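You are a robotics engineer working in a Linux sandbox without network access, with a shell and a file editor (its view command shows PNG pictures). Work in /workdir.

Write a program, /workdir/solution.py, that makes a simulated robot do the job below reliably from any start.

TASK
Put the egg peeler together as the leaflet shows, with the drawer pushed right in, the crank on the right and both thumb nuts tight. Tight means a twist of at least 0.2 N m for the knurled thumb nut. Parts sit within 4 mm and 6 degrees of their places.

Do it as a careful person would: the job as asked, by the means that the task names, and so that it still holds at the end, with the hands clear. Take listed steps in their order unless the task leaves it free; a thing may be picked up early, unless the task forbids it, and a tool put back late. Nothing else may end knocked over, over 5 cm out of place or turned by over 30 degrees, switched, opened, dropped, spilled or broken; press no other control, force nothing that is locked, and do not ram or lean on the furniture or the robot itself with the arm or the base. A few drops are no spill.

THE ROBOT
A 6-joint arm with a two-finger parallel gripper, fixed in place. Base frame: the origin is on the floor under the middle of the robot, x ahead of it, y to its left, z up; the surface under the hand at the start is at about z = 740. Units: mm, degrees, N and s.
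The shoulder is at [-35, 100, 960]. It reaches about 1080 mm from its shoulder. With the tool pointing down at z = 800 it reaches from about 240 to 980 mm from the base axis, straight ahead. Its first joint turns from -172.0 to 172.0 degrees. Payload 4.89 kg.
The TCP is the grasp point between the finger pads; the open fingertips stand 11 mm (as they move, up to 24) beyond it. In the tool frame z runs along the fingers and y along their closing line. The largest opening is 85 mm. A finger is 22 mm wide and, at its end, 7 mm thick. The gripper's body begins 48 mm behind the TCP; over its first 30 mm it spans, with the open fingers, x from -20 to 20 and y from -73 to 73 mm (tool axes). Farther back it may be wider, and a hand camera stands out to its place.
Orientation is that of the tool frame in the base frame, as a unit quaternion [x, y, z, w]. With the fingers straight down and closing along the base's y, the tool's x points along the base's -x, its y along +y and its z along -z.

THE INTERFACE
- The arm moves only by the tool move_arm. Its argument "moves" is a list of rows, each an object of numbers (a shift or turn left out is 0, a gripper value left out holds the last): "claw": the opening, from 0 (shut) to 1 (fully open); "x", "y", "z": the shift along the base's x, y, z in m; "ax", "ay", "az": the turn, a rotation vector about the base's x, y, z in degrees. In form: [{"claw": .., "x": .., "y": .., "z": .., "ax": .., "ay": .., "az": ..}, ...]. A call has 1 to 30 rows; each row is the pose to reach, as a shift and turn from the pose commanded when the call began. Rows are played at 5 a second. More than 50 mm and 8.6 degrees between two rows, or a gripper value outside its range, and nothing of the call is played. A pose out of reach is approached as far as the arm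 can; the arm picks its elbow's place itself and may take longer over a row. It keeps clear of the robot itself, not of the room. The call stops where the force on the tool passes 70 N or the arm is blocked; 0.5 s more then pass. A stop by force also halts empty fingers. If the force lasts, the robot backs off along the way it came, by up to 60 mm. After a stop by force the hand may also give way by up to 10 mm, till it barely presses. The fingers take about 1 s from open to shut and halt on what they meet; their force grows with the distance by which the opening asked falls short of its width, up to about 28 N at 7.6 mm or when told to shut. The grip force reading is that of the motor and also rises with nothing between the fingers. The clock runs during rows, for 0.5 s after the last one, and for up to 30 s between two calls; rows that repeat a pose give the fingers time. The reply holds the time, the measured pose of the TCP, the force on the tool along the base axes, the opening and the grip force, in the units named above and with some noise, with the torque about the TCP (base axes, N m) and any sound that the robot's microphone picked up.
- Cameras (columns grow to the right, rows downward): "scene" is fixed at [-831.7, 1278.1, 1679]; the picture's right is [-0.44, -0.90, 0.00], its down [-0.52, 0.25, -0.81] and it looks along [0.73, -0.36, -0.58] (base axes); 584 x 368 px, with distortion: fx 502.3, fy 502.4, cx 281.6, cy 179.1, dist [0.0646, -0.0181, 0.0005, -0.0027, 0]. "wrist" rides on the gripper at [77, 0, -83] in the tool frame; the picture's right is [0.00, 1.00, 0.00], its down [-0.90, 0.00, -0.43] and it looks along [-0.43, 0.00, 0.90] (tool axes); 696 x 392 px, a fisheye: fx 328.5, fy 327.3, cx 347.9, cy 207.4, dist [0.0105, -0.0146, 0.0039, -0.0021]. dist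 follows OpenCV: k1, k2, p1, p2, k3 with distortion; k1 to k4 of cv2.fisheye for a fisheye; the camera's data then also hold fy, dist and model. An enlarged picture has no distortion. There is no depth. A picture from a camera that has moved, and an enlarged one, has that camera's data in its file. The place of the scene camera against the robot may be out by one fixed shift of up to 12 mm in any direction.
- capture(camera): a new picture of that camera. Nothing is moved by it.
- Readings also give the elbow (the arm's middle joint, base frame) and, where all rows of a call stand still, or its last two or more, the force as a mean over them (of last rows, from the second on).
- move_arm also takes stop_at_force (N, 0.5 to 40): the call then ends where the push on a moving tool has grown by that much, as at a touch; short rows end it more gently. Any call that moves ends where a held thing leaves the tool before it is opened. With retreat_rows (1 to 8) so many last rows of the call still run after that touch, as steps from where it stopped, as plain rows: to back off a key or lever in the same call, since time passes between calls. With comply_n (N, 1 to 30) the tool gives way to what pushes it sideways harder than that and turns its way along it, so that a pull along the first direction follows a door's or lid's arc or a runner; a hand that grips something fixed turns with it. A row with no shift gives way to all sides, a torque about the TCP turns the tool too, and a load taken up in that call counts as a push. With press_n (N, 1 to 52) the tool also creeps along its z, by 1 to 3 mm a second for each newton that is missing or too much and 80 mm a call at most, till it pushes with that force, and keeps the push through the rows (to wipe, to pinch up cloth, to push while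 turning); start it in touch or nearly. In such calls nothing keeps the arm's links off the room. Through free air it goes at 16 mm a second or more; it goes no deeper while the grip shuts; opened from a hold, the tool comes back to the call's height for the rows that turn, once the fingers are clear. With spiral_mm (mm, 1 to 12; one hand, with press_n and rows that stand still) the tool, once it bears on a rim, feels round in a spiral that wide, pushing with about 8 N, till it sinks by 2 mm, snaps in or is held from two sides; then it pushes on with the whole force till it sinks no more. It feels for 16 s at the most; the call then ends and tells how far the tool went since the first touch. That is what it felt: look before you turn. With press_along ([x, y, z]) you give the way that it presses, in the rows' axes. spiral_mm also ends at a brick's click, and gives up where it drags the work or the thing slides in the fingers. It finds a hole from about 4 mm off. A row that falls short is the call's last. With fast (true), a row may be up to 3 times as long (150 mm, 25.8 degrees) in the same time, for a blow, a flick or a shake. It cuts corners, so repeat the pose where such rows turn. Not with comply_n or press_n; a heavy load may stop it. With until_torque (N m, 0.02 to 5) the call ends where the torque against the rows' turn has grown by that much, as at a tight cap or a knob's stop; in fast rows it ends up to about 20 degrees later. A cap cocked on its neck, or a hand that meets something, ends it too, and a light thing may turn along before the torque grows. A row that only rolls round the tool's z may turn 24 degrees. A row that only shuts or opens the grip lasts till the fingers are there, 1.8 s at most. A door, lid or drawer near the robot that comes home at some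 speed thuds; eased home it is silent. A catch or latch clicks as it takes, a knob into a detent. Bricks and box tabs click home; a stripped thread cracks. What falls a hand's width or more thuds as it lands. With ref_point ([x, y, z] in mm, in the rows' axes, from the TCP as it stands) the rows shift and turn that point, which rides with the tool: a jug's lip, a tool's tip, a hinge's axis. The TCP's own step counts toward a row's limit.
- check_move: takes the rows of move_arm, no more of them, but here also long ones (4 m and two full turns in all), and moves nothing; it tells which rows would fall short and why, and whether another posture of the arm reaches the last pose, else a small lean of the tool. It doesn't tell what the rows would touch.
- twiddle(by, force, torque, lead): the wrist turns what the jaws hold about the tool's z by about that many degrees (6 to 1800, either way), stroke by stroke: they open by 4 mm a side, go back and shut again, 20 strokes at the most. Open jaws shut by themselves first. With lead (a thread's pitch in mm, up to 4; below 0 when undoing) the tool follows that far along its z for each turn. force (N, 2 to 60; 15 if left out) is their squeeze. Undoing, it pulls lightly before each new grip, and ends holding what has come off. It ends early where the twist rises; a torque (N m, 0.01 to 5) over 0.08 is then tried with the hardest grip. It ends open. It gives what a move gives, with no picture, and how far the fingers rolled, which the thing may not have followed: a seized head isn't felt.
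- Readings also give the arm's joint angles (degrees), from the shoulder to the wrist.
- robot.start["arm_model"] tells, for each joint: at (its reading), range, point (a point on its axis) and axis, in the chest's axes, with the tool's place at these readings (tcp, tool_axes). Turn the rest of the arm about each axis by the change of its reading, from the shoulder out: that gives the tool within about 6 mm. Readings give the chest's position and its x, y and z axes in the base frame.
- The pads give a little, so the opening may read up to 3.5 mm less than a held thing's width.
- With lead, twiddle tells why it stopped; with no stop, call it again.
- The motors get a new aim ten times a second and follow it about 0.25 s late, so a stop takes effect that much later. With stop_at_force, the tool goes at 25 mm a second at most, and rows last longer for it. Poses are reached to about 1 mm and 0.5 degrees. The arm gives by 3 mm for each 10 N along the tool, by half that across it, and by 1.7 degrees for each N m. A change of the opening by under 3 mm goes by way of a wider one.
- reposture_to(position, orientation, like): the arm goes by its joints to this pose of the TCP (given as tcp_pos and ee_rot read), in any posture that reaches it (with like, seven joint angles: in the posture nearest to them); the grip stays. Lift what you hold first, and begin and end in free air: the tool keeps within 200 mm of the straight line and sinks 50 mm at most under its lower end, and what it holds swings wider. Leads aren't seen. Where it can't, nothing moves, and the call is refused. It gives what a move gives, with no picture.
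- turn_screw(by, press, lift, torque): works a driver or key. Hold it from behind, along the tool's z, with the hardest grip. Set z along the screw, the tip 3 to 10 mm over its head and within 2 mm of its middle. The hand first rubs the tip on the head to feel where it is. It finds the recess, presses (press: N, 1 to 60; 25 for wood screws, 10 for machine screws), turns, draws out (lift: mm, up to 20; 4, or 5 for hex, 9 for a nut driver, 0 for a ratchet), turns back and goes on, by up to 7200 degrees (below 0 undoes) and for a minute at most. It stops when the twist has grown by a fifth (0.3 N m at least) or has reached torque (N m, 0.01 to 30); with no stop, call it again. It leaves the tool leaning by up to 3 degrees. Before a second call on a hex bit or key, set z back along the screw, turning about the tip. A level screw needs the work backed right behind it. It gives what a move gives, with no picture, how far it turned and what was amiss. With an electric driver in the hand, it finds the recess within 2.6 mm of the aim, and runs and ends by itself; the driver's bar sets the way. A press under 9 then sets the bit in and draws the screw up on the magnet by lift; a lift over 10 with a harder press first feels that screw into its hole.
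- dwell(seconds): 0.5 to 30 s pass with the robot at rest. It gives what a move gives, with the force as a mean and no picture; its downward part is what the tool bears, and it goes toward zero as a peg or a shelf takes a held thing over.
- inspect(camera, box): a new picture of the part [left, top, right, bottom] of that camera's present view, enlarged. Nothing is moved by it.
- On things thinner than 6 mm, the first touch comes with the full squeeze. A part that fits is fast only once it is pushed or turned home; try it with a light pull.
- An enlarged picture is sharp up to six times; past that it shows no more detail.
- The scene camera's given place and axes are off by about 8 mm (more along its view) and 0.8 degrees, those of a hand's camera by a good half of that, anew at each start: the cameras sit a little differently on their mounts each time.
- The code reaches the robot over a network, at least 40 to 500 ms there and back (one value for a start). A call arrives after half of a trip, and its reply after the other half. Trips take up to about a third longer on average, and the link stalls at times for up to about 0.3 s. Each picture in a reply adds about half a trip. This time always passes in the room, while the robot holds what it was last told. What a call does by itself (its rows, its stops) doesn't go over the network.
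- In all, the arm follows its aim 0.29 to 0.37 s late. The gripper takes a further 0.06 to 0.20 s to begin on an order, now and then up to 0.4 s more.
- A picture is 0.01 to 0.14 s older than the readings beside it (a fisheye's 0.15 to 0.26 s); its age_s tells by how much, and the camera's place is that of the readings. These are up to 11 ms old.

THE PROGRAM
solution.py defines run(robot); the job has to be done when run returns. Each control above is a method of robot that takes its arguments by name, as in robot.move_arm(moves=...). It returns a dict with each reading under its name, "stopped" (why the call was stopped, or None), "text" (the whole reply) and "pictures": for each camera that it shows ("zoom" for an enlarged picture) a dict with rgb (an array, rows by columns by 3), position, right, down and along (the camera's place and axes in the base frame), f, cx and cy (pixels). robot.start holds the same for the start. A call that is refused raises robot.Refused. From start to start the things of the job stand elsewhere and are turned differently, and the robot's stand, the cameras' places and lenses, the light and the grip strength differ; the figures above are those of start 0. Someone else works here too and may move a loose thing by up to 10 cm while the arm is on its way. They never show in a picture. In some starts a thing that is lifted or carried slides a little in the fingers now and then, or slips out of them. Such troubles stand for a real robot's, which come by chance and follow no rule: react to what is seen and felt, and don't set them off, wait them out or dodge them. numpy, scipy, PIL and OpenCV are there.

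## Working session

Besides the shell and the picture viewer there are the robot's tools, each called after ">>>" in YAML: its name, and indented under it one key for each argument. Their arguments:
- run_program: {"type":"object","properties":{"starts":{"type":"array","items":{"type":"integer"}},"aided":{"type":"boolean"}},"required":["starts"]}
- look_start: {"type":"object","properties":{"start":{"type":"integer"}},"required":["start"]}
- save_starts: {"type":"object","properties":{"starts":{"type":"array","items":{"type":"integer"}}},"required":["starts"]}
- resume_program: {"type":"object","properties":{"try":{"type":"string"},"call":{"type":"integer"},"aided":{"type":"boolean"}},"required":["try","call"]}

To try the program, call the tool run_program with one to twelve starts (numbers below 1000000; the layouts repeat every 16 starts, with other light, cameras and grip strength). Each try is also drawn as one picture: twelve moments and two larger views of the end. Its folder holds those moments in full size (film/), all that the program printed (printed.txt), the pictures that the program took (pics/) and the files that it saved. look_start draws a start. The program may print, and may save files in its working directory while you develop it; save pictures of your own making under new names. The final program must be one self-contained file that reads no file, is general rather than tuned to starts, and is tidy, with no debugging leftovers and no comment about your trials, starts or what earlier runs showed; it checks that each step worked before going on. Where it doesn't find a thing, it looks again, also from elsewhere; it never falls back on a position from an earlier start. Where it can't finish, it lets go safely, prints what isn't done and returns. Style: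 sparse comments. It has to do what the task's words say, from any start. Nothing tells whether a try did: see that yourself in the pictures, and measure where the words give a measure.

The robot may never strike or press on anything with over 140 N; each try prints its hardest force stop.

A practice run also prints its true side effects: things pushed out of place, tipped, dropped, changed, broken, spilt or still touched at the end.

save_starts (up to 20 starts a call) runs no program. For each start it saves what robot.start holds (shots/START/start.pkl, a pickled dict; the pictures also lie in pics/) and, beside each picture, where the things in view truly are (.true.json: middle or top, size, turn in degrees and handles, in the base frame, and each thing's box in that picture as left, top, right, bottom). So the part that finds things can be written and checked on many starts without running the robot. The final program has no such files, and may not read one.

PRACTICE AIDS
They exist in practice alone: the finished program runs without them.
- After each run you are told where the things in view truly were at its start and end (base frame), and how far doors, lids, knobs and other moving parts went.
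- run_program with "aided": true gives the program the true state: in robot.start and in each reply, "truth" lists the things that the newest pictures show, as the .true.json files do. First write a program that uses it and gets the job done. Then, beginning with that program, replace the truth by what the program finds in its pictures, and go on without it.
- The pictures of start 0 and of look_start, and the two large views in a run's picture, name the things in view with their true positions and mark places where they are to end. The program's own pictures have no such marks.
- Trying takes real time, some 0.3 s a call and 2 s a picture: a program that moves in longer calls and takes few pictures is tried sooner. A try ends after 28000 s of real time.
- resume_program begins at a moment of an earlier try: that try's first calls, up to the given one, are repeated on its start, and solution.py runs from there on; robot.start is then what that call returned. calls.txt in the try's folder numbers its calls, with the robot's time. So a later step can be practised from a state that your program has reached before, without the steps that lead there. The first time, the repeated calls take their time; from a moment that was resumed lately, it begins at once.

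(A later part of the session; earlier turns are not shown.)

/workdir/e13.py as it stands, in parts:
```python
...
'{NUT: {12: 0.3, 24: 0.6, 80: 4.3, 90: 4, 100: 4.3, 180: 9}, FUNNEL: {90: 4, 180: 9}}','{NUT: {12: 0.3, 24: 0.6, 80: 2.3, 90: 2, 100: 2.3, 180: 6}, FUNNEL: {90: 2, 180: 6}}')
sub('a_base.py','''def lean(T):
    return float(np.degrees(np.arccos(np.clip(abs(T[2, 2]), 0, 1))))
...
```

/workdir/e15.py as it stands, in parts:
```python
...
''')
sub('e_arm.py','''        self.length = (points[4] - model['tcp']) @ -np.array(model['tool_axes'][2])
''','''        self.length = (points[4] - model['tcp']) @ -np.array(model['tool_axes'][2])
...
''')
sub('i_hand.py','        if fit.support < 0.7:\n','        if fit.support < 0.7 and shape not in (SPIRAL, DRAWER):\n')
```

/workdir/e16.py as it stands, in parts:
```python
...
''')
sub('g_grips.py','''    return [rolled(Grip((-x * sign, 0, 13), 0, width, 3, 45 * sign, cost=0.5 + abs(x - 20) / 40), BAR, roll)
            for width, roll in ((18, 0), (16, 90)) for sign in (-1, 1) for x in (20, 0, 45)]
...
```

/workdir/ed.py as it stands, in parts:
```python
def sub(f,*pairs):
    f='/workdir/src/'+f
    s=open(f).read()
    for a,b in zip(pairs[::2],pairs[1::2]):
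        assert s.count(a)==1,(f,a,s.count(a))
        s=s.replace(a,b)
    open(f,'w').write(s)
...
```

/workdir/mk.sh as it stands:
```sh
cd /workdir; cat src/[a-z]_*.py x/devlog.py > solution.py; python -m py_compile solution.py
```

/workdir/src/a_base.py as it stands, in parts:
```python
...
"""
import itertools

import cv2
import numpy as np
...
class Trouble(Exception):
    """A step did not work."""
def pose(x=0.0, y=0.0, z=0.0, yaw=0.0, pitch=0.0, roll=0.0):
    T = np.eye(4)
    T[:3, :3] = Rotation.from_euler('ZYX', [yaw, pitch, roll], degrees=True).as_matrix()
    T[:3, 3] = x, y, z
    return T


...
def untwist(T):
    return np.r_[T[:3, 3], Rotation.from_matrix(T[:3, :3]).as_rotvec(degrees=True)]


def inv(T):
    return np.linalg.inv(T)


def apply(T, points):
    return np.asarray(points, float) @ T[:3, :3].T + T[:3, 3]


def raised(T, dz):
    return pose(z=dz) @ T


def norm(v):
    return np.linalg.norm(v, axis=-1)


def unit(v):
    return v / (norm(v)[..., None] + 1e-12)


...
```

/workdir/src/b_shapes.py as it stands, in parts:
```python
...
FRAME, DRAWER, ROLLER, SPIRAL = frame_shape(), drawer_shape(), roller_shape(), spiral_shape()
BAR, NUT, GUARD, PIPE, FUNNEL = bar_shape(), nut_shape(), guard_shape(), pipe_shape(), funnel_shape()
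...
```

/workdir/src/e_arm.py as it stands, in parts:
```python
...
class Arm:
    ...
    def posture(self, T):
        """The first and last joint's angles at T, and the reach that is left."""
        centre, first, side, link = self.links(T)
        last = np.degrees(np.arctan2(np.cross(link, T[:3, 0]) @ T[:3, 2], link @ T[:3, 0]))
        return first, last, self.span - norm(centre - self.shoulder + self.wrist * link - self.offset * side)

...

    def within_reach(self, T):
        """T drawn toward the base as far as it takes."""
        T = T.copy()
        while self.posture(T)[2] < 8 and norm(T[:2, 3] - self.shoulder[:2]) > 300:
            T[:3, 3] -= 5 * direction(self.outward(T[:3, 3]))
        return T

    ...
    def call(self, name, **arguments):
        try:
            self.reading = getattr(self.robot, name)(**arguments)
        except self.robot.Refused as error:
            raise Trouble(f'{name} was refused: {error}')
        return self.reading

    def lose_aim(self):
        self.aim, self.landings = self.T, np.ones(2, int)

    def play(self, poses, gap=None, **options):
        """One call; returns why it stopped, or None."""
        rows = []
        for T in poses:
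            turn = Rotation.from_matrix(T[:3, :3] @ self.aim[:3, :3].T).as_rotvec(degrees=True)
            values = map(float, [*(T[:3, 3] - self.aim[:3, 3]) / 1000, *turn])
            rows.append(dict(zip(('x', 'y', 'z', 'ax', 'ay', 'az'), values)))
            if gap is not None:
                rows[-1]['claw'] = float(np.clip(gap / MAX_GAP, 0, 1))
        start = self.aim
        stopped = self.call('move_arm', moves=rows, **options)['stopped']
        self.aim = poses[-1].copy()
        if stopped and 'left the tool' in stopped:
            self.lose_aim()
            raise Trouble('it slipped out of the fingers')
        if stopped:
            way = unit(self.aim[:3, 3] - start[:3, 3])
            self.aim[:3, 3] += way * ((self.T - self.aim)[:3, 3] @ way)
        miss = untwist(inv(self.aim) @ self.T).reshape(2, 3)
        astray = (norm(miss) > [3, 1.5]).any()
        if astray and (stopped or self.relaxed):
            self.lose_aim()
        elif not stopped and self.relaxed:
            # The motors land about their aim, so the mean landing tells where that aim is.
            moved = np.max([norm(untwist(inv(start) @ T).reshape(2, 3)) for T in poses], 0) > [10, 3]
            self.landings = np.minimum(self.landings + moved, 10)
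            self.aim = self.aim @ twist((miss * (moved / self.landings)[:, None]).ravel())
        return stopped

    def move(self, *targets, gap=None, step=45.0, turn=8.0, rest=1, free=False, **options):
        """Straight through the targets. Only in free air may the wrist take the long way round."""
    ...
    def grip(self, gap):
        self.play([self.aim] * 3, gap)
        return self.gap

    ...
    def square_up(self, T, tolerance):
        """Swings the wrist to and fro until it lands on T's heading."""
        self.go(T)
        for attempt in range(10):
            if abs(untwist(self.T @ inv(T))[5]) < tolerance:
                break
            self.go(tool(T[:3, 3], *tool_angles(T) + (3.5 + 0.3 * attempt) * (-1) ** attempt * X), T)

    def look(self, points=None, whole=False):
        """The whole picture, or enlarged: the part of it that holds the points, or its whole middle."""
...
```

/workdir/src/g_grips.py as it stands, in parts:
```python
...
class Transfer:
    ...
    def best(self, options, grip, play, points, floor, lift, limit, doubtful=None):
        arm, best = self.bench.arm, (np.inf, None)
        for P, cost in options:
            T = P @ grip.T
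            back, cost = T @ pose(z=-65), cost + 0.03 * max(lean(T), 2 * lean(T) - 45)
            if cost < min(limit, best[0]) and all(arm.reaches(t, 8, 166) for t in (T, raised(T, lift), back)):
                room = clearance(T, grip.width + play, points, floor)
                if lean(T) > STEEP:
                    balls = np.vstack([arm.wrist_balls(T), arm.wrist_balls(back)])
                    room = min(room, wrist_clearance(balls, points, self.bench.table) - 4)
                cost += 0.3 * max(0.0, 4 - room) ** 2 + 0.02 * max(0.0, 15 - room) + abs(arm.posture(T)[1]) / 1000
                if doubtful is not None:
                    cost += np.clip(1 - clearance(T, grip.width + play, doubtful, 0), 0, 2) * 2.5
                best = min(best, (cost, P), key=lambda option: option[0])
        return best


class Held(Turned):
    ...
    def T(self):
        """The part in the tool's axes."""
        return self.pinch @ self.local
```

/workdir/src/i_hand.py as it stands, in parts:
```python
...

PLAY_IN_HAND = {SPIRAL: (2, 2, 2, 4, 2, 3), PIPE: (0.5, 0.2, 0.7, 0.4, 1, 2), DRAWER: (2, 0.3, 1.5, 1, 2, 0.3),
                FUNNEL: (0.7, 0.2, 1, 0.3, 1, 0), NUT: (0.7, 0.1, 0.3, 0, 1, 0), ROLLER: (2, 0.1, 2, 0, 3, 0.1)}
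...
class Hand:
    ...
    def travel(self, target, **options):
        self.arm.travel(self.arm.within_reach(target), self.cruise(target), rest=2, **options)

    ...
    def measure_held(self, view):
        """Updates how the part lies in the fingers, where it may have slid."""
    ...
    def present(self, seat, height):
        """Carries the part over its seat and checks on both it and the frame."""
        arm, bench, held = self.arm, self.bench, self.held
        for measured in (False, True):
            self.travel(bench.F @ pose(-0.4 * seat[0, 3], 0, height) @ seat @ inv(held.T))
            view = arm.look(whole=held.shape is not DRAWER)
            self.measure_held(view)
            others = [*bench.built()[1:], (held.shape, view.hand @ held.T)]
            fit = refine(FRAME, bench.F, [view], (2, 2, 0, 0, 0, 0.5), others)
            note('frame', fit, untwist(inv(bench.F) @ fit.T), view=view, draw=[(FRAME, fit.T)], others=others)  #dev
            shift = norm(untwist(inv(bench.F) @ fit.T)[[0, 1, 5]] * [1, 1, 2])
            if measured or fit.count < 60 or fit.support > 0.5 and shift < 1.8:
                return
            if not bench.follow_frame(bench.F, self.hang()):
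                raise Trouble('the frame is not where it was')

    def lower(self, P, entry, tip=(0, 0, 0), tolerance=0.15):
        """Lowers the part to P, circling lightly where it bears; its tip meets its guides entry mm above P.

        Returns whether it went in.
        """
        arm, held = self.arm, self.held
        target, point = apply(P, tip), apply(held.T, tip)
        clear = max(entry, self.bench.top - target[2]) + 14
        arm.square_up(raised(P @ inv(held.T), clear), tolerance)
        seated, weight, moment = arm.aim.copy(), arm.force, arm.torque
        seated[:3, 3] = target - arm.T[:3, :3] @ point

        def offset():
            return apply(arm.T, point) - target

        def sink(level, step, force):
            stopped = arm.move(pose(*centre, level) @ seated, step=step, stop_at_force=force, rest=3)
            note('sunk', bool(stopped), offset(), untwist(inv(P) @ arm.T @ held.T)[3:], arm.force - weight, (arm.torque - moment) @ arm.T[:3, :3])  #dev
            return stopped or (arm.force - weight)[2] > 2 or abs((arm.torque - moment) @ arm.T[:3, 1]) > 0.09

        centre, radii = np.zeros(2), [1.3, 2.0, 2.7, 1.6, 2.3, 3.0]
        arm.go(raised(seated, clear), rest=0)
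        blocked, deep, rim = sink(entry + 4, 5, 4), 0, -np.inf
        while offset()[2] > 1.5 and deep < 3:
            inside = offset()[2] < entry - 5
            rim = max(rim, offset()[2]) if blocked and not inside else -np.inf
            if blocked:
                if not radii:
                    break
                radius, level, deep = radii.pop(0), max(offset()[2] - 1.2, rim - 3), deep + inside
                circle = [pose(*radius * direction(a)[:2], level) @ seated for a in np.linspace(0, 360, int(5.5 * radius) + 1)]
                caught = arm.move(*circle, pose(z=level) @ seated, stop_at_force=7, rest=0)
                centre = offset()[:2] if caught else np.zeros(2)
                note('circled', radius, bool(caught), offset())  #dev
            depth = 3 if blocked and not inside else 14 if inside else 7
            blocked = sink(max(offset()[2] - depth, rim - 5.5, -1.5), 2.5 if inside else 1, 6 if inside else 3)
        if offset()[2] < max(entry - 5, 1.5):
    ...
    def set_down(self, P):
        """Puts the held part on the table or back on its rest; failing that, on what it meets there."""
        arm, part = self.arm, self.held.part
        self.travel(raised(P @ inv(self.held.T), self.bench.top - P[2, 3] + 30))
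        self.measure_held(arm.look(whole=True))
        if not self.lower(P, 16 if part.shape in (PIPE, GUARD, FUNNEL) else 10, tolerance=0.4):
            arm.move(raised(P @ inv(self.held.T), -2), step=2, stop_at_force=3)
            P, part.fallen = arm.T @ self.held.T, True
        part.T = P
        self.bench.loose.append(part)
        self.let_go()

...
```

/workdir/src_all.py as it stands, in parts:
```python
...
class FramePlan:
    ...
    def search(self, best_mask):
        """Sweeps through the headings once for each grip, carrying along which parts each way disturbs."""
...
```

```bash
cd /workdir; cat > e18.py <<'E'
from ed import *
sub('a_base.py', "import itertools\n", "import itertools\nimport re\n")
sub('e_arm.py', """        start = self.aim
        stopped = self.call('move_arm', moves=rows, **options)['stopped']
        self.aim = poses[-1].copy()
        if stopped and 'left the tool' in stopped:
            self.lose_aim()
            raise Trouble('it slipped out of the fingers')
        if stopped:
            way = unit(self.aim[:3, 3] - start[:3, 3])
            self.aim[:3, 3] += way * ((self.T - self.aim)[:3, 3] @ way)
        miss = untwist(inv(self.aim) @ self.T).reshape(2, 3)
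        astray = (norm(miss) > [3, 1.5]).any()
        if astray and (stopped or self.relaxed):
""", """        start = self.aim
        stopped = self.call('move_arm', moves=rows, **options)['stopped']
        self.aim = poses[-1].copy()
        touch = re.search(r"row (\\d+).*on the row's line", stopped or '')
        if touch:
            path = [start, *poses[:int(touch[1])]]
            ways = [(path[-1] - T)[:3, 3] for T in path[::-1]]
            self.aim, way = path[-1].copy(), unit(next((way for way in ways if norm(way) > 0.01), Z))
            self.aim[:3, 3] += way * ((self.T - self.aim)[:3, 3] @ way)
        elif stopped:
            self.lose_aim()
            if 'left the tool' in stopped:
                raise Trouble('it slipped out of the fingers')
        miss = untwist(inv(self.aim) @ self.T).reshape(2, 3)
        if (norm(miss) > [6.5, 2]).any() and (stopped or self.relaxed):
""",
"""    def within_reach(self, T):
""", """    def within_reach(self, T):
""")
sub('g_grips.py', """                cost += 0.3 * max(0.0, 4 - room) ** 2 + 0.02 * max(0.0, 15 - room) + abs(arm.posture(T)[1]) / 1000
""", """                cost += 0.3 * max(0.0, 4 - room) ** 2 + 0.02 * max(0.0, 15 - room) + abs(arm.posture(T)[1]) / 1000
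                cost += 0.03 * max(0.0, 20 - arm.posture(raised(T, lift))[2])
""",
'''        return self.pinch @ self.local
''', '''        return self.pinch @ self.local

    def tool_for(self, P):
        """The tool's pose that brings the part to P; a spiral may stay as it has rolled in the fingers."""
        rolled_by = untwist(inv(self.grip.T @ self.T))[3] * (self.shape is SPIRAL)
        return P @ pose(roll=-rolled_by) @ inv(self.T)
''')
sub('i_hand.py', "DRAWER: (2, 0.3, 1.5, 1, 2, 0.3)", "DRAWER: (2, 0.3, 1.5, 1, 0.5, 0.3)",
"self.travel(bench.F @ pose(-0.4 * seat[0, 3], 0, height) @ seat @ inv(held.T))", "self.travel(held.tool_for(bench.F @ pose(-0.4 * seat[0, 3], 0, height) @ seat))",
"""        target, point = apply(P, tip), apply(held.T, tip)
        clear = max(entry, self.bench.top - target[2]) + 14
        arm.square_up(raised(P @ inv(held.T), clear), tolerance)
""", """        goal, target, point = held.tool_for(P), apply(P, tip), apply(held.T, tip)
        clear = max(entry, self.bench.top - target[2]) + 14
        while clear > entry + 14 and arm.posture(raised(goal, clear))[2] < 8:
            clear -= 4
        arm.square_up(raised(goal, clear), tolerance)
""",
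"""            if blocked:
                if not radii:
""", """            push = (arm.force - weight)[:2]
            if inside and norm(push) > 2.5:
                centre, deep = centre + 0.2 * push, deep + 0.5 * blocked
            elif blocked:
                if not radii:
""",
"""            return stopped or (arm.force - weight)[2] > 2 or abs((arm.torque - moment) @ arm.T[:3, 1]) > 0.09
""", """            return bool(stopped) or (arm.force - weight)[2] > 2 or abs((arm.torque - moment) @ arm.T[:3, 1]) > 0.09
""",
"""        arm, part = self.arm, self.held.part
        self.travel(raised(P @ inv(self.held.T), self.bench.top - P[2, 3] + 30))
        self.measure_held(arm.look(whole=True))
        if not self.lower(P, 16 if part.shape in (PIPE, GUARD, FUNNEL) else 10, tolerance=0.4):
            arm.move(raised(P @ inv(self.held.T), -2), step=2, stop_at_force=3)
            P, part.fallen = arm.T @ self.held.T, True
        part.T = P
""", """        arm, held, part = self.arm, self.held, self.held.part
        self.travel(raised(held.tool_for(P), self.bench.top - P[2, 3] + 30))
        self.measure_held(arm.look(whole=True))
        above = raised(held.tool_for(P), 32)
        P = arm.within_reach(above) @ inv(above) @ P
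        if not self.lower(P, 16 if part.shape in (PIPE, GUARD, FUNNEL) else 10, tolerance=0.4):
            arm.move(raised(held.tool_for(P), -2), step=2, stop_at_force=3)
            P, part.fallen = arm.T @ held.T, True
        part.T = arm.T @ held.T if part.shape is SPIRAL else P
""")
E
python e18.py; sh mk.sh; python lint.py | head -30; cat ed.py; grep -n "def rolled_over" -A8 src/*.py; grep -n "SPIRAL" src/b_shapes.py src/d_find.py | head -20
```

```text
unused local half in guesses
unused local rolls in seek
unused local height in screened
undefined self in top 1174
unused local covered in __init__
unused local middle in overlap
unused local touched in search
unused local k in genexpr
unused local top in drag
unused globals ['time']
unused attrs ['__getattr__', '__iter__', 'fits', 'sigma']
unknown attrs ['CELL', 'HALF', 'TURN', 'TURNS']
long lines [738, 783, 788, 792, 965, 1275, 1335, 1351, 1367, 1385, 1602, 1665, 1848, 2068, 2117, 2283, 2284]
def sub(f,*pairs):
    f='/workdir/src/'+f
    s=open(f).read()
    for a,b in zip(pairs[::2],pairs[1::2]):
        assert s.count(a)==1,(f,a,s.count(a))
        s=s.replace(a,b)
    open(f,'w').write(s)
def between(f,a,b,new):
    f='/workdir/src/'+f
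    s=open(f).read()
    assert s.count(a)==1,(f,a,s.count(a))
    i=s.index(a); j=len(s) if b is None else s.index(b,i+1)
    open(f,'w').write(s[:i]+new+s[j:])
src/b_shapes.py:250:def rolled_over(shape, T, roll):
src/b_shapes.py-251-    return T @ pose(*middle(shape), roll=roll) @ pose(*-middle(shape))
src/b_shapes.py-252-
src/b_shapes.py-253-
src/b_shapes.py-254-def tipped(shape, pitch, roll=0):
src/b_shapes.py-255-    """A part that touches the table, tipped over by these angles."""
src/b_shapes.py-256-    T = pose(pitch=pitch, roll=roll) @ pose(*-middle(shape))
src/b_shapes.py-257-    return raised(T, -apply(T, shape.points[shape.radii == 0])[:, 2].min())
src/b_shapes.py-258-
src/b_shapes.py:93:ROLLER_Y, ROLLER_SLOT, SPIRAL_Y, SPIRAL_SLOT, SLOT_HALF = 16.5, 81.4, 39.0, 108.2, 4.6
src/b_shapes.py:100:    for y, bottom in ((-ROLLER_Y, ROLLER_SLOT), (ROLLER_Y, ROLLER_SLOT), (SPIRAL_Y, SPIRAL_SLOT)):
src/b_shapes.py:241:FRAME, DRAWER, ROLLER, SPIRAL = frame_shape(), drawer_shape(), roller_shape(), spiral_shape()
src/b_shapes.py:247:    return (shape.points.min(0) + shape.points.max(0)) / 2 * (X if shape is SPIRAL else 1)
src/b_shapes.py:268:    axes = {ROLLER: [0], SPIRAL: [0], NUT: [2], FUNNEL: [2]}.get(shape, [0, 1, 2])
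src/d_find.py:76:        self.on_table = pose(z=heights[0] * (shape in (ROLLER, SPIRAL)), roll=rolls[0])
src/d_find.py:95:    Kind(SPIRAL, 1, (15.5,), 15, DARK, spots_along((144, 151, 158), -CRANK, 0), 360, rolls=(8, 172)),
src/d_find.py:260:        if len(seeds) and shape is not SPIRAL:
```

```bash
cd /workdir; cat > e19.py <<'E'
from ed import *
sub('g_grips.py', """        rolled_by = untwist(inv(self.grip.T @ self.T))[3] * (self.shape is SPIRAL)
        return P @ pose(roll=-rolled_by) @ inv(self.T)
""", """        return P @ pose(roll=untwist(self.grip.T @ self.T)[3] * (self.shape is SPIRAL)) @ inv(self.T)
""")
sub('i_hand.py', """        if not self.lower(P, 16 if part.shape in (PIPE, GUARD, FUNNEL) else 10, tolerance=0.4):
            arm.move(raised(held.tool_for(P), -2), step=2, stop_at_force=3)
            P, part.fallen = arm.T @ held.T, True
        part.T = arm.T @ held.T if part.shape is SPIRAL else P
""", """        if self.lower(P, 16 if part.shape in (PIPE, GUARD, FUNNEL) else 10, tolerance=0.4):
            part.T = held.tool_for(P) @ held.T
        else:
            arm.move(raised(held.tool_for(P), -2), step=2, stop_at_force=3)
            part.T, part.fallen = arm.T @ held.T, True
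""")
E
python e19.py; sh mk.sh; python -c "import solution"
```

```text
(no output)
```

>>> run_program:
  starts: [117,118,119,120,122,123,124,129]

```text
start 117: the program ran to its end; ended at 1179 s after 303 calls; force stops 0; side effects: none; picture: runs/030_start117/film.png
truly, at the start (base frame, mm): egg peeler frame middle [309.0, 757.0, 817.0], turned -42.0 degrees; shell drawer middle [182.0, 612.0, 757.0], turned -44.0 degrees; rubber roller middle [123.0, 899.0, 761.0], turned 49.0 degrees; rubber roller middle [172.0, 858.0, 761.0], turned 49.0 degrees; feed spiral with crank middle [-56.0, 944.0, 752.0], turned 54.0 degrees; bearing bar middle [328.0, 454.0, 748.0], turned -44.0 degrees; bearing bar middle [279.0, 472.0, 748.0], turned -34.0 degrees; copper spray pipe middle [514.0, 467.0, 790.0], turned 37.0 degrees; water funnel middle [483.0, 671.0, 778.0], turned -58.0 degrees; splash guard middle [569.0, 394.0, 783.0], turned 37.0 degrees; knurled thumb nut middle [399.0, 572.0, 747.0], turned 104.0 degrees; knurled thumb nut middle [393.0, 462.0, 747.0], turned -46.0 degrees
truly, at the end (base frame, mm): egg peeler frame middle [326.0, 776.0, 817.0], turned -19.0 degrees; shell drawer middle [323.0, 765.0, 765.0], turned -19.0 degrees; rubber roller middle [320.0, 760.0, 825.0], turned -19.0 degrees; rubber roller middle [332.0, 792.0, 825.0], turned -19.0 degrees; feed spiral with crank middle [361.0, 800.0, 833.0], turned -19.0 degrees; bearing bar middle [221.0, 812.0, 873.0], turned -19.0 degrees; bearing bar middle [432.0, 738.0, 873.0], turned -19.0 degrees; copper spray pipe middle [327.0, 775.0, 909.0], turned 161.0 degrees; water funnel middle [328.0, 775.0, 971.0], turned -167.0 degrees; splash guard middle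 [313.0, 738.0, 873.0], turned -19.0 degrees; knurled thumb nut middle [202.0, 761.0, 888.0], turned 104.0 degrees; knurled thumb nut middle [414.0, 687.0, 888.0], turned -3.0 degrees
The egg peeler is put together.

start 118: the program ran to its end; ended at 1884 s after 449 calls; force stops 0; side effects: none; picture: runs/030_start118/film.png
truly, at the start (base frame, mm): egg peeler frame middle [332.0, 728.0, 817.0], turned -89.0 degrees; shell drawer middle [48.0, 613.0, 757.0], turned 138.0 degrees; rubber roller middle [-54.0, 811.0, 761.0], turned 42.0 degrees; rubber roller middle [-11.0, 763.0, 761.0], turned 42.0 degrees; feed spiral with crank middle [-115.0, 912.0, 752.0], turned 33.0 degrees; bearing bar middle [237.0, 523.0, 748.0], turned -59.0 degrees; bearing bar middle [265.0, 419.0, 748.0], turned -36.0 degrees; copper spray pipe middle [449.0, 410.0, 790.0], turned 49.0 degrees; water funnel middle [440.0, 517.0, 778.0], turned -24.0 degrees; splash guard middle [518.0, 350.0, 783.0], turned 49.0 degrees; knurled thumb nut middle [320.0, 498.0, 747.0], turned -38.0 degrees; knurled thumb nut middle [386.0, 434.0, 747.0], turned -64.0 degrees
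truly, at the end (base frame, mm): egg peeler frame middle [332.0, 728.0, 817.0], turned -89.0 degrees; shell drawer middle [321.0, 729.0, 765.0], turned -89.0 degrees; rubber roller middle [348.0, 729.0, 825.0], turned 91.0 degrees; rubber roller middle [315.0, 729.0, 825.0], turned 91.0 degrees; feed spiral with crank middle [376.0, 706.0, 833.0], turned -89.0 degrees; bearing bar middle [335.0, 616.0, 873.0], turned -89.0 degrees; bearing bar middle [330.0, 840.0, 873.0], turned -89.0 degrees; copper spray pipe middle [332.0, 727.0, 909.0], turned 91.0 degrees; water funnel middle [333.0, 728.0, 971.0], turned -8.0 degrees; splash guard middle [292.0, 728.0, 873.0], turned 91.0 degrees; knurled thumb nut middle [275.0, 839.0, 888.0], turned -52.0 degrees; knurled thumb nut middle [279.0, 615.0, 888.0], turned -145.0 degrees
left nut: the thumb nut is not tight: None
left nut: the thumb nut does not go in
The egg peeler is put together.

start 119: the program ran to its end; ended at 1620 s after 475 calls; force stops 0; side effects: none; picture: runs/030_start119/film.png
truly, at the start (base frame, mm): egg peeler frame middle [301.0, 719.0, 817.0], turned -47.0 degrees; shell drawer middle [144.0, 581.0, 757.0], turned 24.0 degrees; rubber roller middle [7.0, 787.0, 761.0], turned 56.0 degrees; rubber roller middle [59.0, 751.0, 761.0], turned 56.0 degrees; feed spiral with crank middle [-98.0, 948.0, 752.0], turned 46.0 degrees; bearing bar middle [220.0, 440.0, 748.0], turned -64.0 degrees; bearing bar middle [296.0, 402.0, 748.0], turned -21.0 degrees; copper spray pipe middle [414.0, 371.0, 790.0], turned 52.0 degrees; water funnel middle [431.0, 580.0, 778.0], turned -37.0 degrees; splash guard middle [487.0, 314.0, 783.0], turned 52.0 degrees; knurled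 thumb nut middle [373.0, 515.0, 747.0], turned -108.0 degrees; drying stand middle [450.0, 343.0, 752.0], turned -38.0 degrees; funnel block middle [431.0, 580.0, 750.0], turned -37.0 degrees
truly, at the end (base frame, mm): egg peeler frame middle [299.0, 723.0, 817.0], turned -33.0 degrees; shell drawer middle [293.0, 713.0, 765.0], turned -33.0 degrees; rubber roller middle [309.0, 737.0, 825.0], turned 147.0 degrees; rubber roller middle [289.0, 709.0, 825.0], turned 147.0 degrees; feed spiral with crank middle [342.0, 742.0, 833.0], turned -33.0 degrees; bearing bar middle [394.0, 661.0, 873.0], turned -33.0 degrees; bearing bar middle [206.0, 783.0, 873.0], turned -33.0 degrees; copper spray pipe middle [414.0, 371.0, 790.0], turned 52.0 degrees; water funnel middle [431.0, 580.0, 778.0], turned -37.0 degrees; splash guard middle [451.0, 348.0, 758.0], turned 46.0 degrees; knurled thumb nut middle [176.0, 737.0, 888.0], turned -126.0 degrees; knurled thumb nut middle [364.0, 616.0, 888.0], turned -16.0 degrees; drying stand middle [450.0, 343.0, 752.0], turned -38.0 degrees; funnel block middle [431.0, 580.0, 750.0], turned -37.0 degrees
splash guard: it slipped out of the fingers
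splash guard: the splash guard is out of reach
splash guard: the splash guard is out of reach
splash guard: the splash guard is out of reach
splash guard: the splash guard is out of reach
splash guard: the splash guard is out of reach
splash guard: the splash guard is out of reach
Not done: splash guard, spray pipe, funnel

start 120: the program ran to its end; ended at 1206 s after 375 calls; force stops 0; side effects: none; picture: runs/030_start120/film.png
truly, at the start (base frame, mm): egg peeler frame middle [733.0, 422.0, 817.0], turned 9.0 degrees; shell drawer middle [452.0, 462.0, 757.0], turned -90.0 degrees; rubber roller middle [613.0, 703.0, 761.0], turned -19.0 degrees; rubber roller middle [592.0, 643.0, 761.0], turned -19.0 degrees; feed spiral with crank middle [566.0, 850.0, 752.0], turned 8.0 degrees; bearing bar middle [457.0, 299.0, 748.0], turned 127.0 degrees; bearing bar middle [602.0, -15.0, 748.0], turned -76.0 degrees; copper spray pipe middle [581.0, 135.0, 790.0], turned -1.0 degrees; water funnel middle [594.0, 266.0, 773.0], turned 7.0 degrees; splash guard middle [580.0, 43.0, 783.0], turned -1.0 degrees; knurled thumb nut middle [744.0, 277.0, 747.0], turned 57.0 degrees; knurled thumb nut middle [867.0, 246.0, 747.0], turned -117.0 degrees
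truly, at the end (base frame, mm): egg peeler frame middle [720.0, 446.0, 817.0], turned -80.0 degrees; shell drawer middle [709.0, 444.0, 765.0], turned -80.0 degrees; rubber roller middle [737.0, 449.0, 825.0], turned 100.0 degrees; rubber roller middle [703.0, 443.0, 825.0], turned 100.0 degrees; feed spiral with crank middle [763.0, 432.0, 833.0], turned -80.0 degrees; bearing bar middle [700.0, 556.0, 873.0], turned 100.0 degrees; bearing bar middle [740.0, 336.0, 873.0], turned -79.0 degrees; copper spray pipe middle [721.0, 445.0, 910.0], turned -80.0 degrees; water funnel middle [721.0, 445.0, 971.0], turned 17.0 degrees; splash guard middle [681.0, 438.0, 873.0], turned 100.0 degrees; knurled thumb nut middle [686.0, 326.0, 888.0], turned -46.0 degrees; knurled thumb nut middle [646.0, 547.0, 888.0], turned -144.0 degrees
drawer: the fingers missed the shell drawer
The egg peeler is put together.

start 122: the program ran to its end; ended at 1325 s after 376 calls; force stops 0; side effects: none; picture: runs/030_start122/film.png
truly, at the start (base frame, mm): egg peeler frame middle [449.0, 803.0, 817.0], turned -134.0 degrees; shell drawer middle [287.0, 645.0, 757.0], turned -47.0 degrees; rubber roller middle [73.0, 793.0, 761.0], turned 70.0 degrees; rubber roller middle [133.0, 770.0, 761.0], turned 70.0 degrees; feed spiral with crank middle [14.0, 941.0, 752.0], turned 57.0 degrees; bearing bar middle [245.0, 519.0, 748.0], turned 35.0 degrees; bearing bar middle [733.0, 385.0, 748.0], turned -63.0 degrees; copper spray pipe middle [603.0, 502.0, 790.0], turned 46.0 degrees; water funnel middle [563.0, 700.0, 773.0], turned 52.0 degrees; splash guard middle [669.0, 437.0, 783.0], turned 46.0 degrees; knurled thumb nut middle [490.0, 605.0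, 747.0], turned 179.0 degrees; knurled thumb nut middle [458.0, 642.0, 747.0], turned 59.0 degrees
truly, at the end (base frame, mm): egg peeler frame middle [462.0, 735.0, 817.0], turned -59.0 degrees; shell drawer middle [452.0, 728.0, 765.0], turned -59.0 degrees; rubber roller middle [475.0, 742.0, 825.0], turned 121.0 degrees; rubber roller middle [447.0, 726.0, 825.0], turned 121.0 degrees; feed spiral with crank middle [508.0, 733.0, 832.0], turned -59.0 degrees; bearing bar middle [519.0, 638.0, 873.0], turned -59.0 degrees; bearing bar middle [405.0, 830.0, 873.0], turned -59.0 degrees; copper spray pipe middle [462.0, 734.0, 909.0], turned 121.0 degrees; water funnel middle [462.0, 733.0, 971.0], turned 67.0 degrees; splash guard middle [428.0, 714.0, 873.0], turned 121.0 degrees; knurled thumb nut middle [472.0, 610.0, 888.0], turned 138.0 degrees; knurled thumb nut middle [357.0, 802.0, 888.0], turned -18.0 degrees
The egg peeler is put together.

start 123: the program ran to its end; ended at 1227 s after 364 calls; force stops 0; side effects: none; picture: runs/030_start123/film.png
truly, at the start (base frame, mm): egg peeler frame middle [424.0, 782.0, 817.0], turned 4.0 degrees; shell drawer middle [270.0, 556.0, 757.0], turned 134.0 degrees; rubber roller middle [60.0, 788.0, 761.0], turned 42.0 degrees; rubber roller middle [103.0, 740.0, 761.0], turned 42.0 degrees; feed spiral with crank middle [58.0, 945.0, 752.0], turned 42.0 degrees; bearing bar middle [349.0, 426.0, 748.0], turned -47.0 degrees; bearing bar middle [389.0, 377.0, 748.0], turned -44.0 degrees; copper spray pipe middle [563.0, 464.0, 790.0], turned 49.0 degrees; water funnel middle [667.0, 301.0, 773.0], turned -65.0 degrees; splash guard middle [633.0, 404.0, 783.0], turned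 49.0 degrees; knurled thumb nut middle [483.0, 521.0, 747.0], turned -101.0 degrees; knurled thumb nut middle [506.0, 627.0, 747.0], turned -12.0 degrees; drying stand middle [597.0, 435.0, 752.0], turned -41.0 degrees; funnel block middle [552.0, 552.0, 750.0], turned -45.0 degrees
truly, at the end (base frame, mm): egg peeler frame middle [400.0, 749.0, 817.0], turned -41.0 degrees; shell drawer middle [394.0, 741.0, 765.0], turned -41.0 degrees; rubber roller middle [411.0, 761.0, 825.0], turned 139.0 degrees; rubber roller middle [390.0, 737.0, 825.0], turned 139.0 degrees; feed spiral with crank middle [447.0, 764.0, 833.0], turned -41.0 degrees; bearing bar middle [316.0, 823.0, 873.0], turned -41.0 degrees; bearing bar middle [485.0, 675.0, 873.0], turned -41.0 degrees; copper spray pipe middle [400.0, 749.0, 909.0], turned 139.0 degrees; water funnel middle [400.0, 749.0, 971.0], turned -31.0 degrees; splash guard middle [390.0, 706.0, 850.0], turned 139.0 degrees; knurled thumb nut middle [280.0, 782.0, 888.0], turned -116.0 degrees; knurled thumb nut middle [448.0, 634.0, 888.0], turned -118.0 degrees
The egg peeler is put together.

start 124: the program ran to its end; ended at 1037 s after 301 calls; force stops 0; side effects: none; picture: runs/030_start124/film.png
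truly, at the start (base frame, mm): egg peeler frame middle [281.0, 754.0, 817.0], turned -44.0 degrees; shell drawer middle [227.0, 522.0, 757.0], turned -51.0 degrees; rubber roller middle [61.0, 860.0, 761.0], turned 46.0 degrees; rubber roller middle [107.0, 815.0, 761.0], turned 46.0 degrees; feed spiral with crank middle [-18.0, 965.0, 752.0], turned 69.0 degrees; bearing bar middle [297.0, 399.0, 748.0], turned 134.0 degrees; bearing bar middle [348.0, 389.0, 748.0], turned 140.0 degrees; copper spray pipe middle [455.0, 422.0, 790.0], turned 47.0 degrees; water funnel middle [516.0, 661.0, 773.0], turned 160.0 degrees; splash guard middle [523.0, 359.0, 783.0], turned 47.0 degrees; knurled thumb nut middle [345.0, 587.0, 747.0], turned -96.0 degrees; knurled thumb nut middle [446.0, 490.0, 747.0], turned 108.0 degrees; funnel block middle [481.0, 552.0, 750.0], turned -45.0 degrees; drying stand middle [488.0, 391.0, 752.0], turned -43.0 degrees
truly, at the end (base frame, mm): egg peeler frame middle [281.0, 754.0, 817.0], turned -44.0 degrees; shell drawer middle [274.0, 746.0, 765.0], turned -44.0 degrees; rubber roller middle [270.0, 743.0, 825.0], turned 136.0 degrees; rubber roller middle [293.0, 766.0, 825.0], turned 136.0 degrees; feed spiral with crank middle [323.0, 761.0, 833.0], turned -44.0 degrees; bearing bar middle [201.0, 832.0, 873.0], turned 136.0 degrees; bearing bar middle [362.0, 675.0, 873.0], turned 136.0 degrees; copper spray pipe middle [282.0, 754.0, 909.0], turned 136.0 degrees; water funnel middle [281.0, 754.0, 971.0], turned 176.0 degrees; splash guard middle [253.0, 726.0, 873.0], turned 136.0 degrees; knurled thumb nut middle [323.0, 637.0, 888.0], turned -53.0 degrees; knurled thumb nut middle [162.0, 793.0, 888.0], turned 166.0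 degrees
The egg peeler is put together.

start 129: the program ran to its end; ended at 1059 s after 345 calls; force stops 0; side effects: none; picture: runs/030_start129/film.png
truly, at the start (base frame, mm): egg peeler frame middle [427.0, 731.0, 817.0], turned 104.0 degrees; shell drawer middle [288.0, 546.0, 757.0], turned -33.0 degrees; rubber roller middle [124.0, 780.0, 761.0], turned 44.0 degrees; rubber roller middle [168.0, 734.0, 761.0], turned 44.0 degrees; feed spiral with crank middle [19.0, 872.0, 752.0], turned 45.0 degrees; bearing bar middle [364.0, 417.0, 748.0], turned -46.0 degrees; bearing bar middle [443.0, 423.0, 748.0], turned -47.0 degrees; copper spray pipe middle [521.0, 370.0, 790.0], turned 62.0 degrees; water funnel middle [659.0, 685.0, 773.0], turned 140.0 degrees; splash guard middle [602.0, 326.0, 783.0], turned 62.0 degrees; knurled thumb nut middle [431.0, 486.0, 747.0], turned -26.0 degrees; knurled thumb nut middle [512.0, 508.0, 747.0], turned -164.0 degrees; roller rest middle [146.0, 757.0, 749.0], turned -46.0 degrees
truly, at the end (base frame, mm): egg peeler frame middle [394.0, 745.0, 817.0], turned 21.0 degrees; shell drawer middle [398.0, 734.0, 765.0], turned 21.0 degrees; rubber roller middle [388.0, 760.0, 825.0], turned 21.0 degrees; rubber roller middle [400.0, 730.0, 825.0], turned 21.0 degrees; feed spiral with crank middle [407.0, 786.0, 833.0], turned 21.0 degrees; bearing bar middle [291.0, 704.0, 873.0], turned 21.0 degrees; bearing bar middle [500.0, 785.0, 873.0], turned 21.0 degrees; copper spray pipe middle [395.0, 745.0, 909.0], turned -159.0 degrees; water funnel middle [395.0, 744.0, 971.0], turned 146.0 degrees; splash guard middle [410.0, 708.0, 873.0], turned 21.0 degrees; knurled thumb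 nut middle [310.0, 653.0, 888.0], turned -43.0 degrees; knurled thumb nut middle [519.0, 734.0, 888.0], turned 173.0 degrees
right nut: the fingers missed the thumb nut
The egg peeler is put together.
```

```bash
cd /workdir; awk '/STEP splash/{p=1} p' runs/030_start123/log.txt | cut -c1-190
```

```text
 249  957.9 STEP splash guard
 249  957.9 take splash guard 0.11 0 [49.05 -0.01 -0.07] [138.71   0.     0.  ]
 251  961.5 spot splash guard <0.86 n190> [ 0.06  1.07 -0.   -0.    0.    0.04] #42
 253  967.0 descend None [ 1.04  0.08  0.54 -0.02 -0.11  0.06] [-0.6 -0.3  0.1]
 254  969.0 grip 4.10 3.60 20.40 [-0.05 -0.15 -0.1 ]
 255  971.7 lifted 4.10 [ 0.18  0.13 -0.75] [-0.03  0.01 -0.01]
 257  976.6 held splash guard <0.83 n73> [-0.46 -0.04  0.05  0.05 -0.24 -0.03] #43
 257  976.6 frame <0.91 n268> [ 0.   -0.19 -0.   -0.   -0.    0.04] #44
 260  982.2 sunk True [-0.39  0.65 43.17] [ 0.2  -0.11 -0.  ] [-0.4  0.   0. ] [-0.06 -0.02 -0.01]
 261  985.0 circled 1.30 False [ 0.25 -0.2  42.94]
 262  987.1 sunk False [ 0.85  0.4  41.14] [ 0.16  0.   -0.  ] [ 0.72  0.02 -0.9 ] [-0.02 -0.04  0.03]
 263  989.2 sunk True [ 0.76 -0.21 37.54] [0.   0.43 0.1 ] [-0.5 -0.3  0. ] [-0.01  0.03  0.02]
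 264  992.7 circled 2.00 False [ 1.21 -0.16 37.17]
 265  994.2 sunk True [ 0.97 -0.56 36.62] [ 0.22  0.51 -0.  ] [0.7 0.7 0.7] [-0.07  0.05  0.03]
 266  998.4 circled 2.70 False [ 1.67 -0.41 35.67]
 267 1000.5 sunk False [ 1.09  0.01 33.87] [ 0.24  0.77 -0.  ] [-0.85  1.15  2.99] [-0.03  0.17  0.06]
 268 1003.5 circled 1.60 False [ 1.04 -0.61 34.45]
 269 1005.2 sunk True [ 1.12 -0.74 33.64] [ 0.2   0.87 -0.  ] [-0.51  0.96  1.96] [-0.05  0.    0.01]
 270 1008.9 circled 2.30 False [ 1.19 -0.29 34.87]
 271 1011.0 sunk False [ 0.84 -1.21 33.22] [0.16 0.98 0.1 ] [-0.09  1.02  1.62] [-0.04  0.15  0.04]
 272 1015.6 circled 3.00 False [ 1.09 -1.09 34.07]
 273 1017.4 sunk True [ 1.45 -0.44 32.97] [0.19 1.23 0.1 ] [0.35 0.86 2.44] [-0.04  0.06  0.02]
 276 1022.1 held splash guard <0.77 n73> [-0.11  0.02 -0.01  0.07  0.1   0.03] SLID <0.89 n70> [-2.    0.02 -0.01  0.08  0.13  0.03] #45
 276 1022.1 frame <0.88 n262> [-0.09 -0.08  0.    0.    0.    0.06] #46
 279 1028.5 sunk False [ 1.62  0.36 33.11] [ 0.11  1.37 -0.03] [0.06 0.37 0.34] [0.03 0.12 0.03]
 280 1031.2 circled 1.30 False [ 0.32 -0.9  32.25]
 281 1033.3 sunk False [ 0.17  0.08 30.12] [ 0.1   1.73 -0.03] [-0.27  0.34  2.67] [-0.01  0.28  0.05]
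 282 1036.9 circled 2.00 False [-0.35 -0.03 30.74]
 283 1038.5 sunk True [-0.33 -0.07 29.77] [0.18 1.51 0.18] [ 0.6 -0.5  0.8] [ 0.    0.11 -0.01]
 284 1042.6 circled 2.70 False [-0.15  0.4  30.1 ]
 285 1044.8 sunk False [-0.3   0.43 28.17] [0.02 1.94 0.18] [0.34 0.2  2.43] [ 0.01  0.3  -0.02]
 286 1047.7 circled 1.60 False [-0.72  0.35 30.97]
 287 1049.8 sunk False [-0.57 -0.67 28.62] [0.1  1.73 0.18] [-0.11  1.31  2.09] [ 0.    0.21 -0.01]
 288 1053.6 circled 2.30 False [ 0.08 -0.35 29.87]
 289 1055.2 sunk True [-0.48  0.1  29.15] [0.14 1.62 0.08] [-1.97  1.39  2.84] [0.01 0.14 0.02]
 290 1059.8 circled 3.00 False [-0.5   0.12 30.21]
 291 1061.9 sunk False [-0.5  -0.23 28.46] [0.23 2.02 0.18] [0.07 0.4  1.55] [0.01 0.2  0.01]
 294 1066.6 held splash guard <0.83 n70> [ 0.71  0.02 -0.03  0.06  0.13  0.03] #47
 294 1066.6 frame <0.90 n270> [ 0.21 -0.06  0.    0.    0.    0.04] #48
 298 1074.4 sunk False [ 0.95  0.55 33.34] [-0.06 -0.14  0.05] [-1.03 -0.07  0.34] [-0.04  0.02 -0.02]
 299 1076.2 sunk True [-0.48  0.6  31.66] [-0.02 -0.25  0.05] [-0.8  0.8  0.4] [ 0.02  0.02 -0.02]
 300 1078.9 circled 1.30 False [-0.07 -0.36 31.32]
 301 1081.0 sunk False [-0.57 -0.06 29.82] [-0.21 -0.07  0.05] [-1.61  0.66  3.74] [0.04 0.22 0.02]
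 302 1084.6 circled 2.00 False [ 0.03 -0.36 29.22]
 303 1086.7 sunk False [-0.67 -0.06 27.22] [-0.21 -0.07  0.05] [-2.08  1.18  3.87] [ 0.05  0.21 -0.03]
 304 1090.8 circled 2.70 False [-0.91  0.32 29.51]
 305 1093.0 sunk False [-1.01  0.12 27.71] [-0.2  -0.43  0.05] [-1.31 -0.11  0.57] [ 0.05  0.01 -0.02]
 306 1094.5 sunk True [-1.08  0.07 26.99] [-0.24 -0.33  0.05] [-0.8  0.5  0.3] [ 0.04  0.07 -0.02]
 307 1097.4 circled 1.60 False [-0.12 -0.5  26.61]
 308 1099.5 sunk False [-0.27  0.04 24.92] [-0.21 -0.07  0.05] [-2.84  1.72  3.96] [0.01 0.18 0.05]
 309 1103.2 circled 2.30 False [-0.47 -0.36 24.22]
 310 1105.4 sunk False [-0.92  0.1  22.11] [-0.1  -0.03  0.05] [-1.81  1.02  3.56] [ 0.03  0.21 -0.01]
 311 1109.9 circled 3.00 False [ 0.23 -0.66 21.52]
 312 1112.6 sunk False [-0.45  0.66  8.62] [-0.21 -0.07 -0.06] [-3.5   1.67  3.52] [0.03 0.16 0.03]
 313 1114.9 sunk False [-0.85  1.16 -0.38] [-0.21 -0.07 -0.06] [-2.14  0.67  3.07] [ 0.02  0.18 -0.  ]
 319 1124.2   settled <0.46 n383> <0.47 n362> [ 9.49 11.11  2.33 11.78 -3.07  0.05]
 319 1124.2 confirm splash guard <0.46 n383> [ 1.65  0.22  0.44 -0.03 -0.04 -0.2 ] 1.70 #49
 319 1124.2   second #50
 319 1124.2 STEP spray pipe
 319 1124.2 take spray pipe 0.08 0 [-41.03  -0.02  -0.  ] [48.71 -0.    0.  ]
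 321 1129.6 spot spray pipe <0.80 n331> [ 0.21  0.22 -0.   -0.    0.    0.23] #51
 323 1135.1 descend None [-0.34 -0.05  0.09  0.32 -0.14  0.06] [0.5 0.3 0. ]
 324 1137.0 grip 19.90 19.20 24.30 [-0.08  0.04 -0.13]
 325 1139.8 lifted 19.90 [-0.35 -0.04 -0.57] [0.   0.   0.01]
 327 1144.7 held spray pipe <0.92 n293> [-0.14 -0.08  0.08  0.04  0.18 -0.06] #52
 327 1144.7 frame <0.71 n583> [ 0.44  0.08  0.   -0.    0.    0.06] #53
 334 1158.8 sunk False [-0.57  0.32 18.92] [-0.06  0.21  0.02] [ 0.69  0.09 -0.67] [-0.01  0.01 -0.03]
 335 1162.0 sunk False [ 0.03  0.22 11.82] [-0.06  0.21  0.02] [ 0.34 -0.24 -0.8 ] [ 0.04  0.02 -0.01]
 336 1165.1 sunk False [-0.17  0.32  5.12] [-0.06  0.21  0.02] [ 0.62  0.32 -0.94] [-0.    0.04 -0.03]
 337 1167.2 sunk False [-0.37 -0.18  0.12] [-0.06  0.21  0.02] [ 0.14 -0.17  3.49] [0.12 0.06 0.  ]
 343 1177.6 confirm spray pipe <0.87 n544> [ 0.23  0.05 -0.4   0.17 -0.11  0.09] 0.44 #54
 343 1177.6   second #55
 343 1177.6 STEP funnel
 343 1177.6 take water funnel 0.01 0 [15.    0.02 -0.01] [48.71 -0.    0.  ]
 345 1183.5 spot water funnel <0.92 n158> [ 0.2   0.48  0.    0.   -0.    0.  ] #56
 347 1189.1 descend None [ 0.29 -0.33  0.79  0.01 -0.1  -0.06] [ 0.  -0.6 -0.5]
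 348 1191.0 grip 51.90 52.60 23.40 [0.14 0.   0.31]
 349 1193.8 lifted 51.90 [-0.24  0.18 -0.13] [-0.02  0.01  0.  ]
 351 1198.7 held water funnel <0.85 n144> [ 0.3  -0.05 -0.14  0.02 -0.35  0.  ] #57
 351 1198.7 frame <0.67 n567> [ 0.59  0.08  0.   -0.    0.    0.08] #58
 354 1204.1 sunk False [ 0.46  0.4  19.64] [-0.18 -0.05  0.22] [ 0.91  1.05 -0.5 ] [0.03 0.03 0.  ]
 355 1207.0 sunk False [ 0.46 -0.2  12.44] [-0.18 -0.05  0.22] [ 0.68  0.6  -0.4 ] [-0.04  0.   -0.  ]
 356 1210.2 sunk False [-0.34  0.1   5.44] [-0.18 -0.05  0.22] [ 0.8   0.88 -0.59] [-0.02 -0.02  0.06]
 357 1212.3 sunk False [-0.08  0.17 -0.06] [-0.12 -0.21  0.22] [0.93 0.8  1.61] [ 0.   -0.03  0.02]
 363 1222.4 confirm water funnel <0.94 n321> [-0.55 -0.1   0.33  0.26  0.23  0.  ] 0.59 #59
 363 1222.4   second #60
```

```bash
cd /workdir; awk '/STEP splash/{p=1} p' runs/030_start119/log.txt | grep -v also | cut -c1-190 | head -40
```

```text
 251  868.5 STEP splash guard
 251  868.5 take splash guard 0.12 0 [51.85 -0.02 -0.07] [147.12  -0.     0.  ]
 253  872.5 spot splash guard <0.93 n193> [-0.51  1.23 -0.   -0.    0.    0.17] #42
 255  877.7 descend None [ 0.06 -0.32  0.2  -0.12  0.08  0.06] [ 0.6 -0.1 -0.6]
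 256  879.7 grip 4.10 3.60 34.20 [ 0.07 -0.03  0.12]
 257  882.2 lifted 4.10 [-0.29  0.09 -0.44] [ 0.01  0.01 -0.03]
 258  884.3 STOPPED stopped in row 7: the held thing left the tool; the commanded pose is now the measured one
 258  884.3 TROUBLE it slipped out of the fingers 
 285  928.7 follow <0.76 n1372> [ 0.05 -0.27  0.    0.    0.    0.04]
 285  928.7 loose [('water funnel', [431.1, 578.8, 744.6, -0.0]), ('spray pipe', [414.3, 370.3, 745.6, 51.8])]
 285  928.7 seek wide splash guard <0.88 n542> 0.20 [451.63 347.07 755.92] 76.05
 294  980.2 seek close splash guard <0.71 n817> 0.28 [451.16 347.88 757.16] [ 0.7  -0.66  0.27] #43
 294  980.2 STEP splash guard
 294  980.2 aside splash guard inf
 294  980.2 take splash guard 132.40 0.00 [ 46.42   0.01 -15.43] [147.16   0.   -85.  ]
 294  980.2 TROUBLE the splash guard is out of reach 
 321 1056.7 follow <0.75 n1371> [-0.01  0.02  0.    0.    0.   -0.02]
 321 1056.7 loose [('water funnel', [430.3, 580.8, 744.6, 0.0]), ('spray pipe', [414.2, 370.1, 745.6, 52.0])]
 321 1056.7 seek wide splash guard <0.87 n732> 0.28 [451.26 347.05 757.32] 74.99
 330 1107.5 seek close splash guard <0.71 n814> 0.28 [451.02 347.89 757.27] [ 0.7  -0.67  0.26] #47
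 330 1107.5 STEP splash guard
 330 1107.5 aside splash guard inf
 330 1107.5 take splash guard 129.25 0.00 [ 46.43  -0.03 -15.18] [147.14   0.   -85.  ]
 330 1107.5 TROUBLE the splash guard is out of reach 
 357 1176.0 follow <0.75 n1379> [-0.01  0.05  0.    0.    0.    0.02]
 357 1176.0 loose [('water funnel', [430.2, 578.0, 744.6, -0.0]), ('spray pipe', [414.2, 370.4, 745.6, 51.9]), ('splash guard', [425.2, 318.0, 745.6, 46.4])]
 357 1176.0 seek wide splash guard <0.90 n431> 0.17 [452.07 347.2  755.24] 75.52
 366 1225.0 seek close splash guard <0.69 n823> 0.27 [450.94 347.83 756.92] [ 0.7  -0.66  0.27] #51
 366 1225.0 STEP splash guard
 366 1225.0 aside splash guard inf
 366 1225.0 take splash guard 132.04 0.00 [ 46.49   0.02 -15.41] [147.16   0.   -85.  ]
 366 1225.0 TROUBLE the splash guard is out of reach 
 393 1292.2 follow <0.74 n1407> [ 0.09 -0.01  0.   -0.    0.    0.02]
 393 1292.2 loose [('water funnel', [431.3, 578.9, 744.6, -0.0]), ('spray pipe', [414.1, 370.1, 745.6, 52.0])]
 393 1292.2 seek wide splash guard <0.79 n802> 0.26 [451.11 347.13 756.72] 75.49
 402 1343.1 seek close splash guard <0.74 n813> 0.30 [450.99 347.71 757.05] [ 0.7  -0.67  0.26] #55
 402 1343.1 STEP splash guard
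 402 1343.1 aside splash guard inf
 402 1343.1 take splash guard 127.21 0.00 [ 46.4   -0.04 -15.09] [147.18   0.   -85.  ]
 402 1343.1 TROUBLE the splash guard is out of reach 
```

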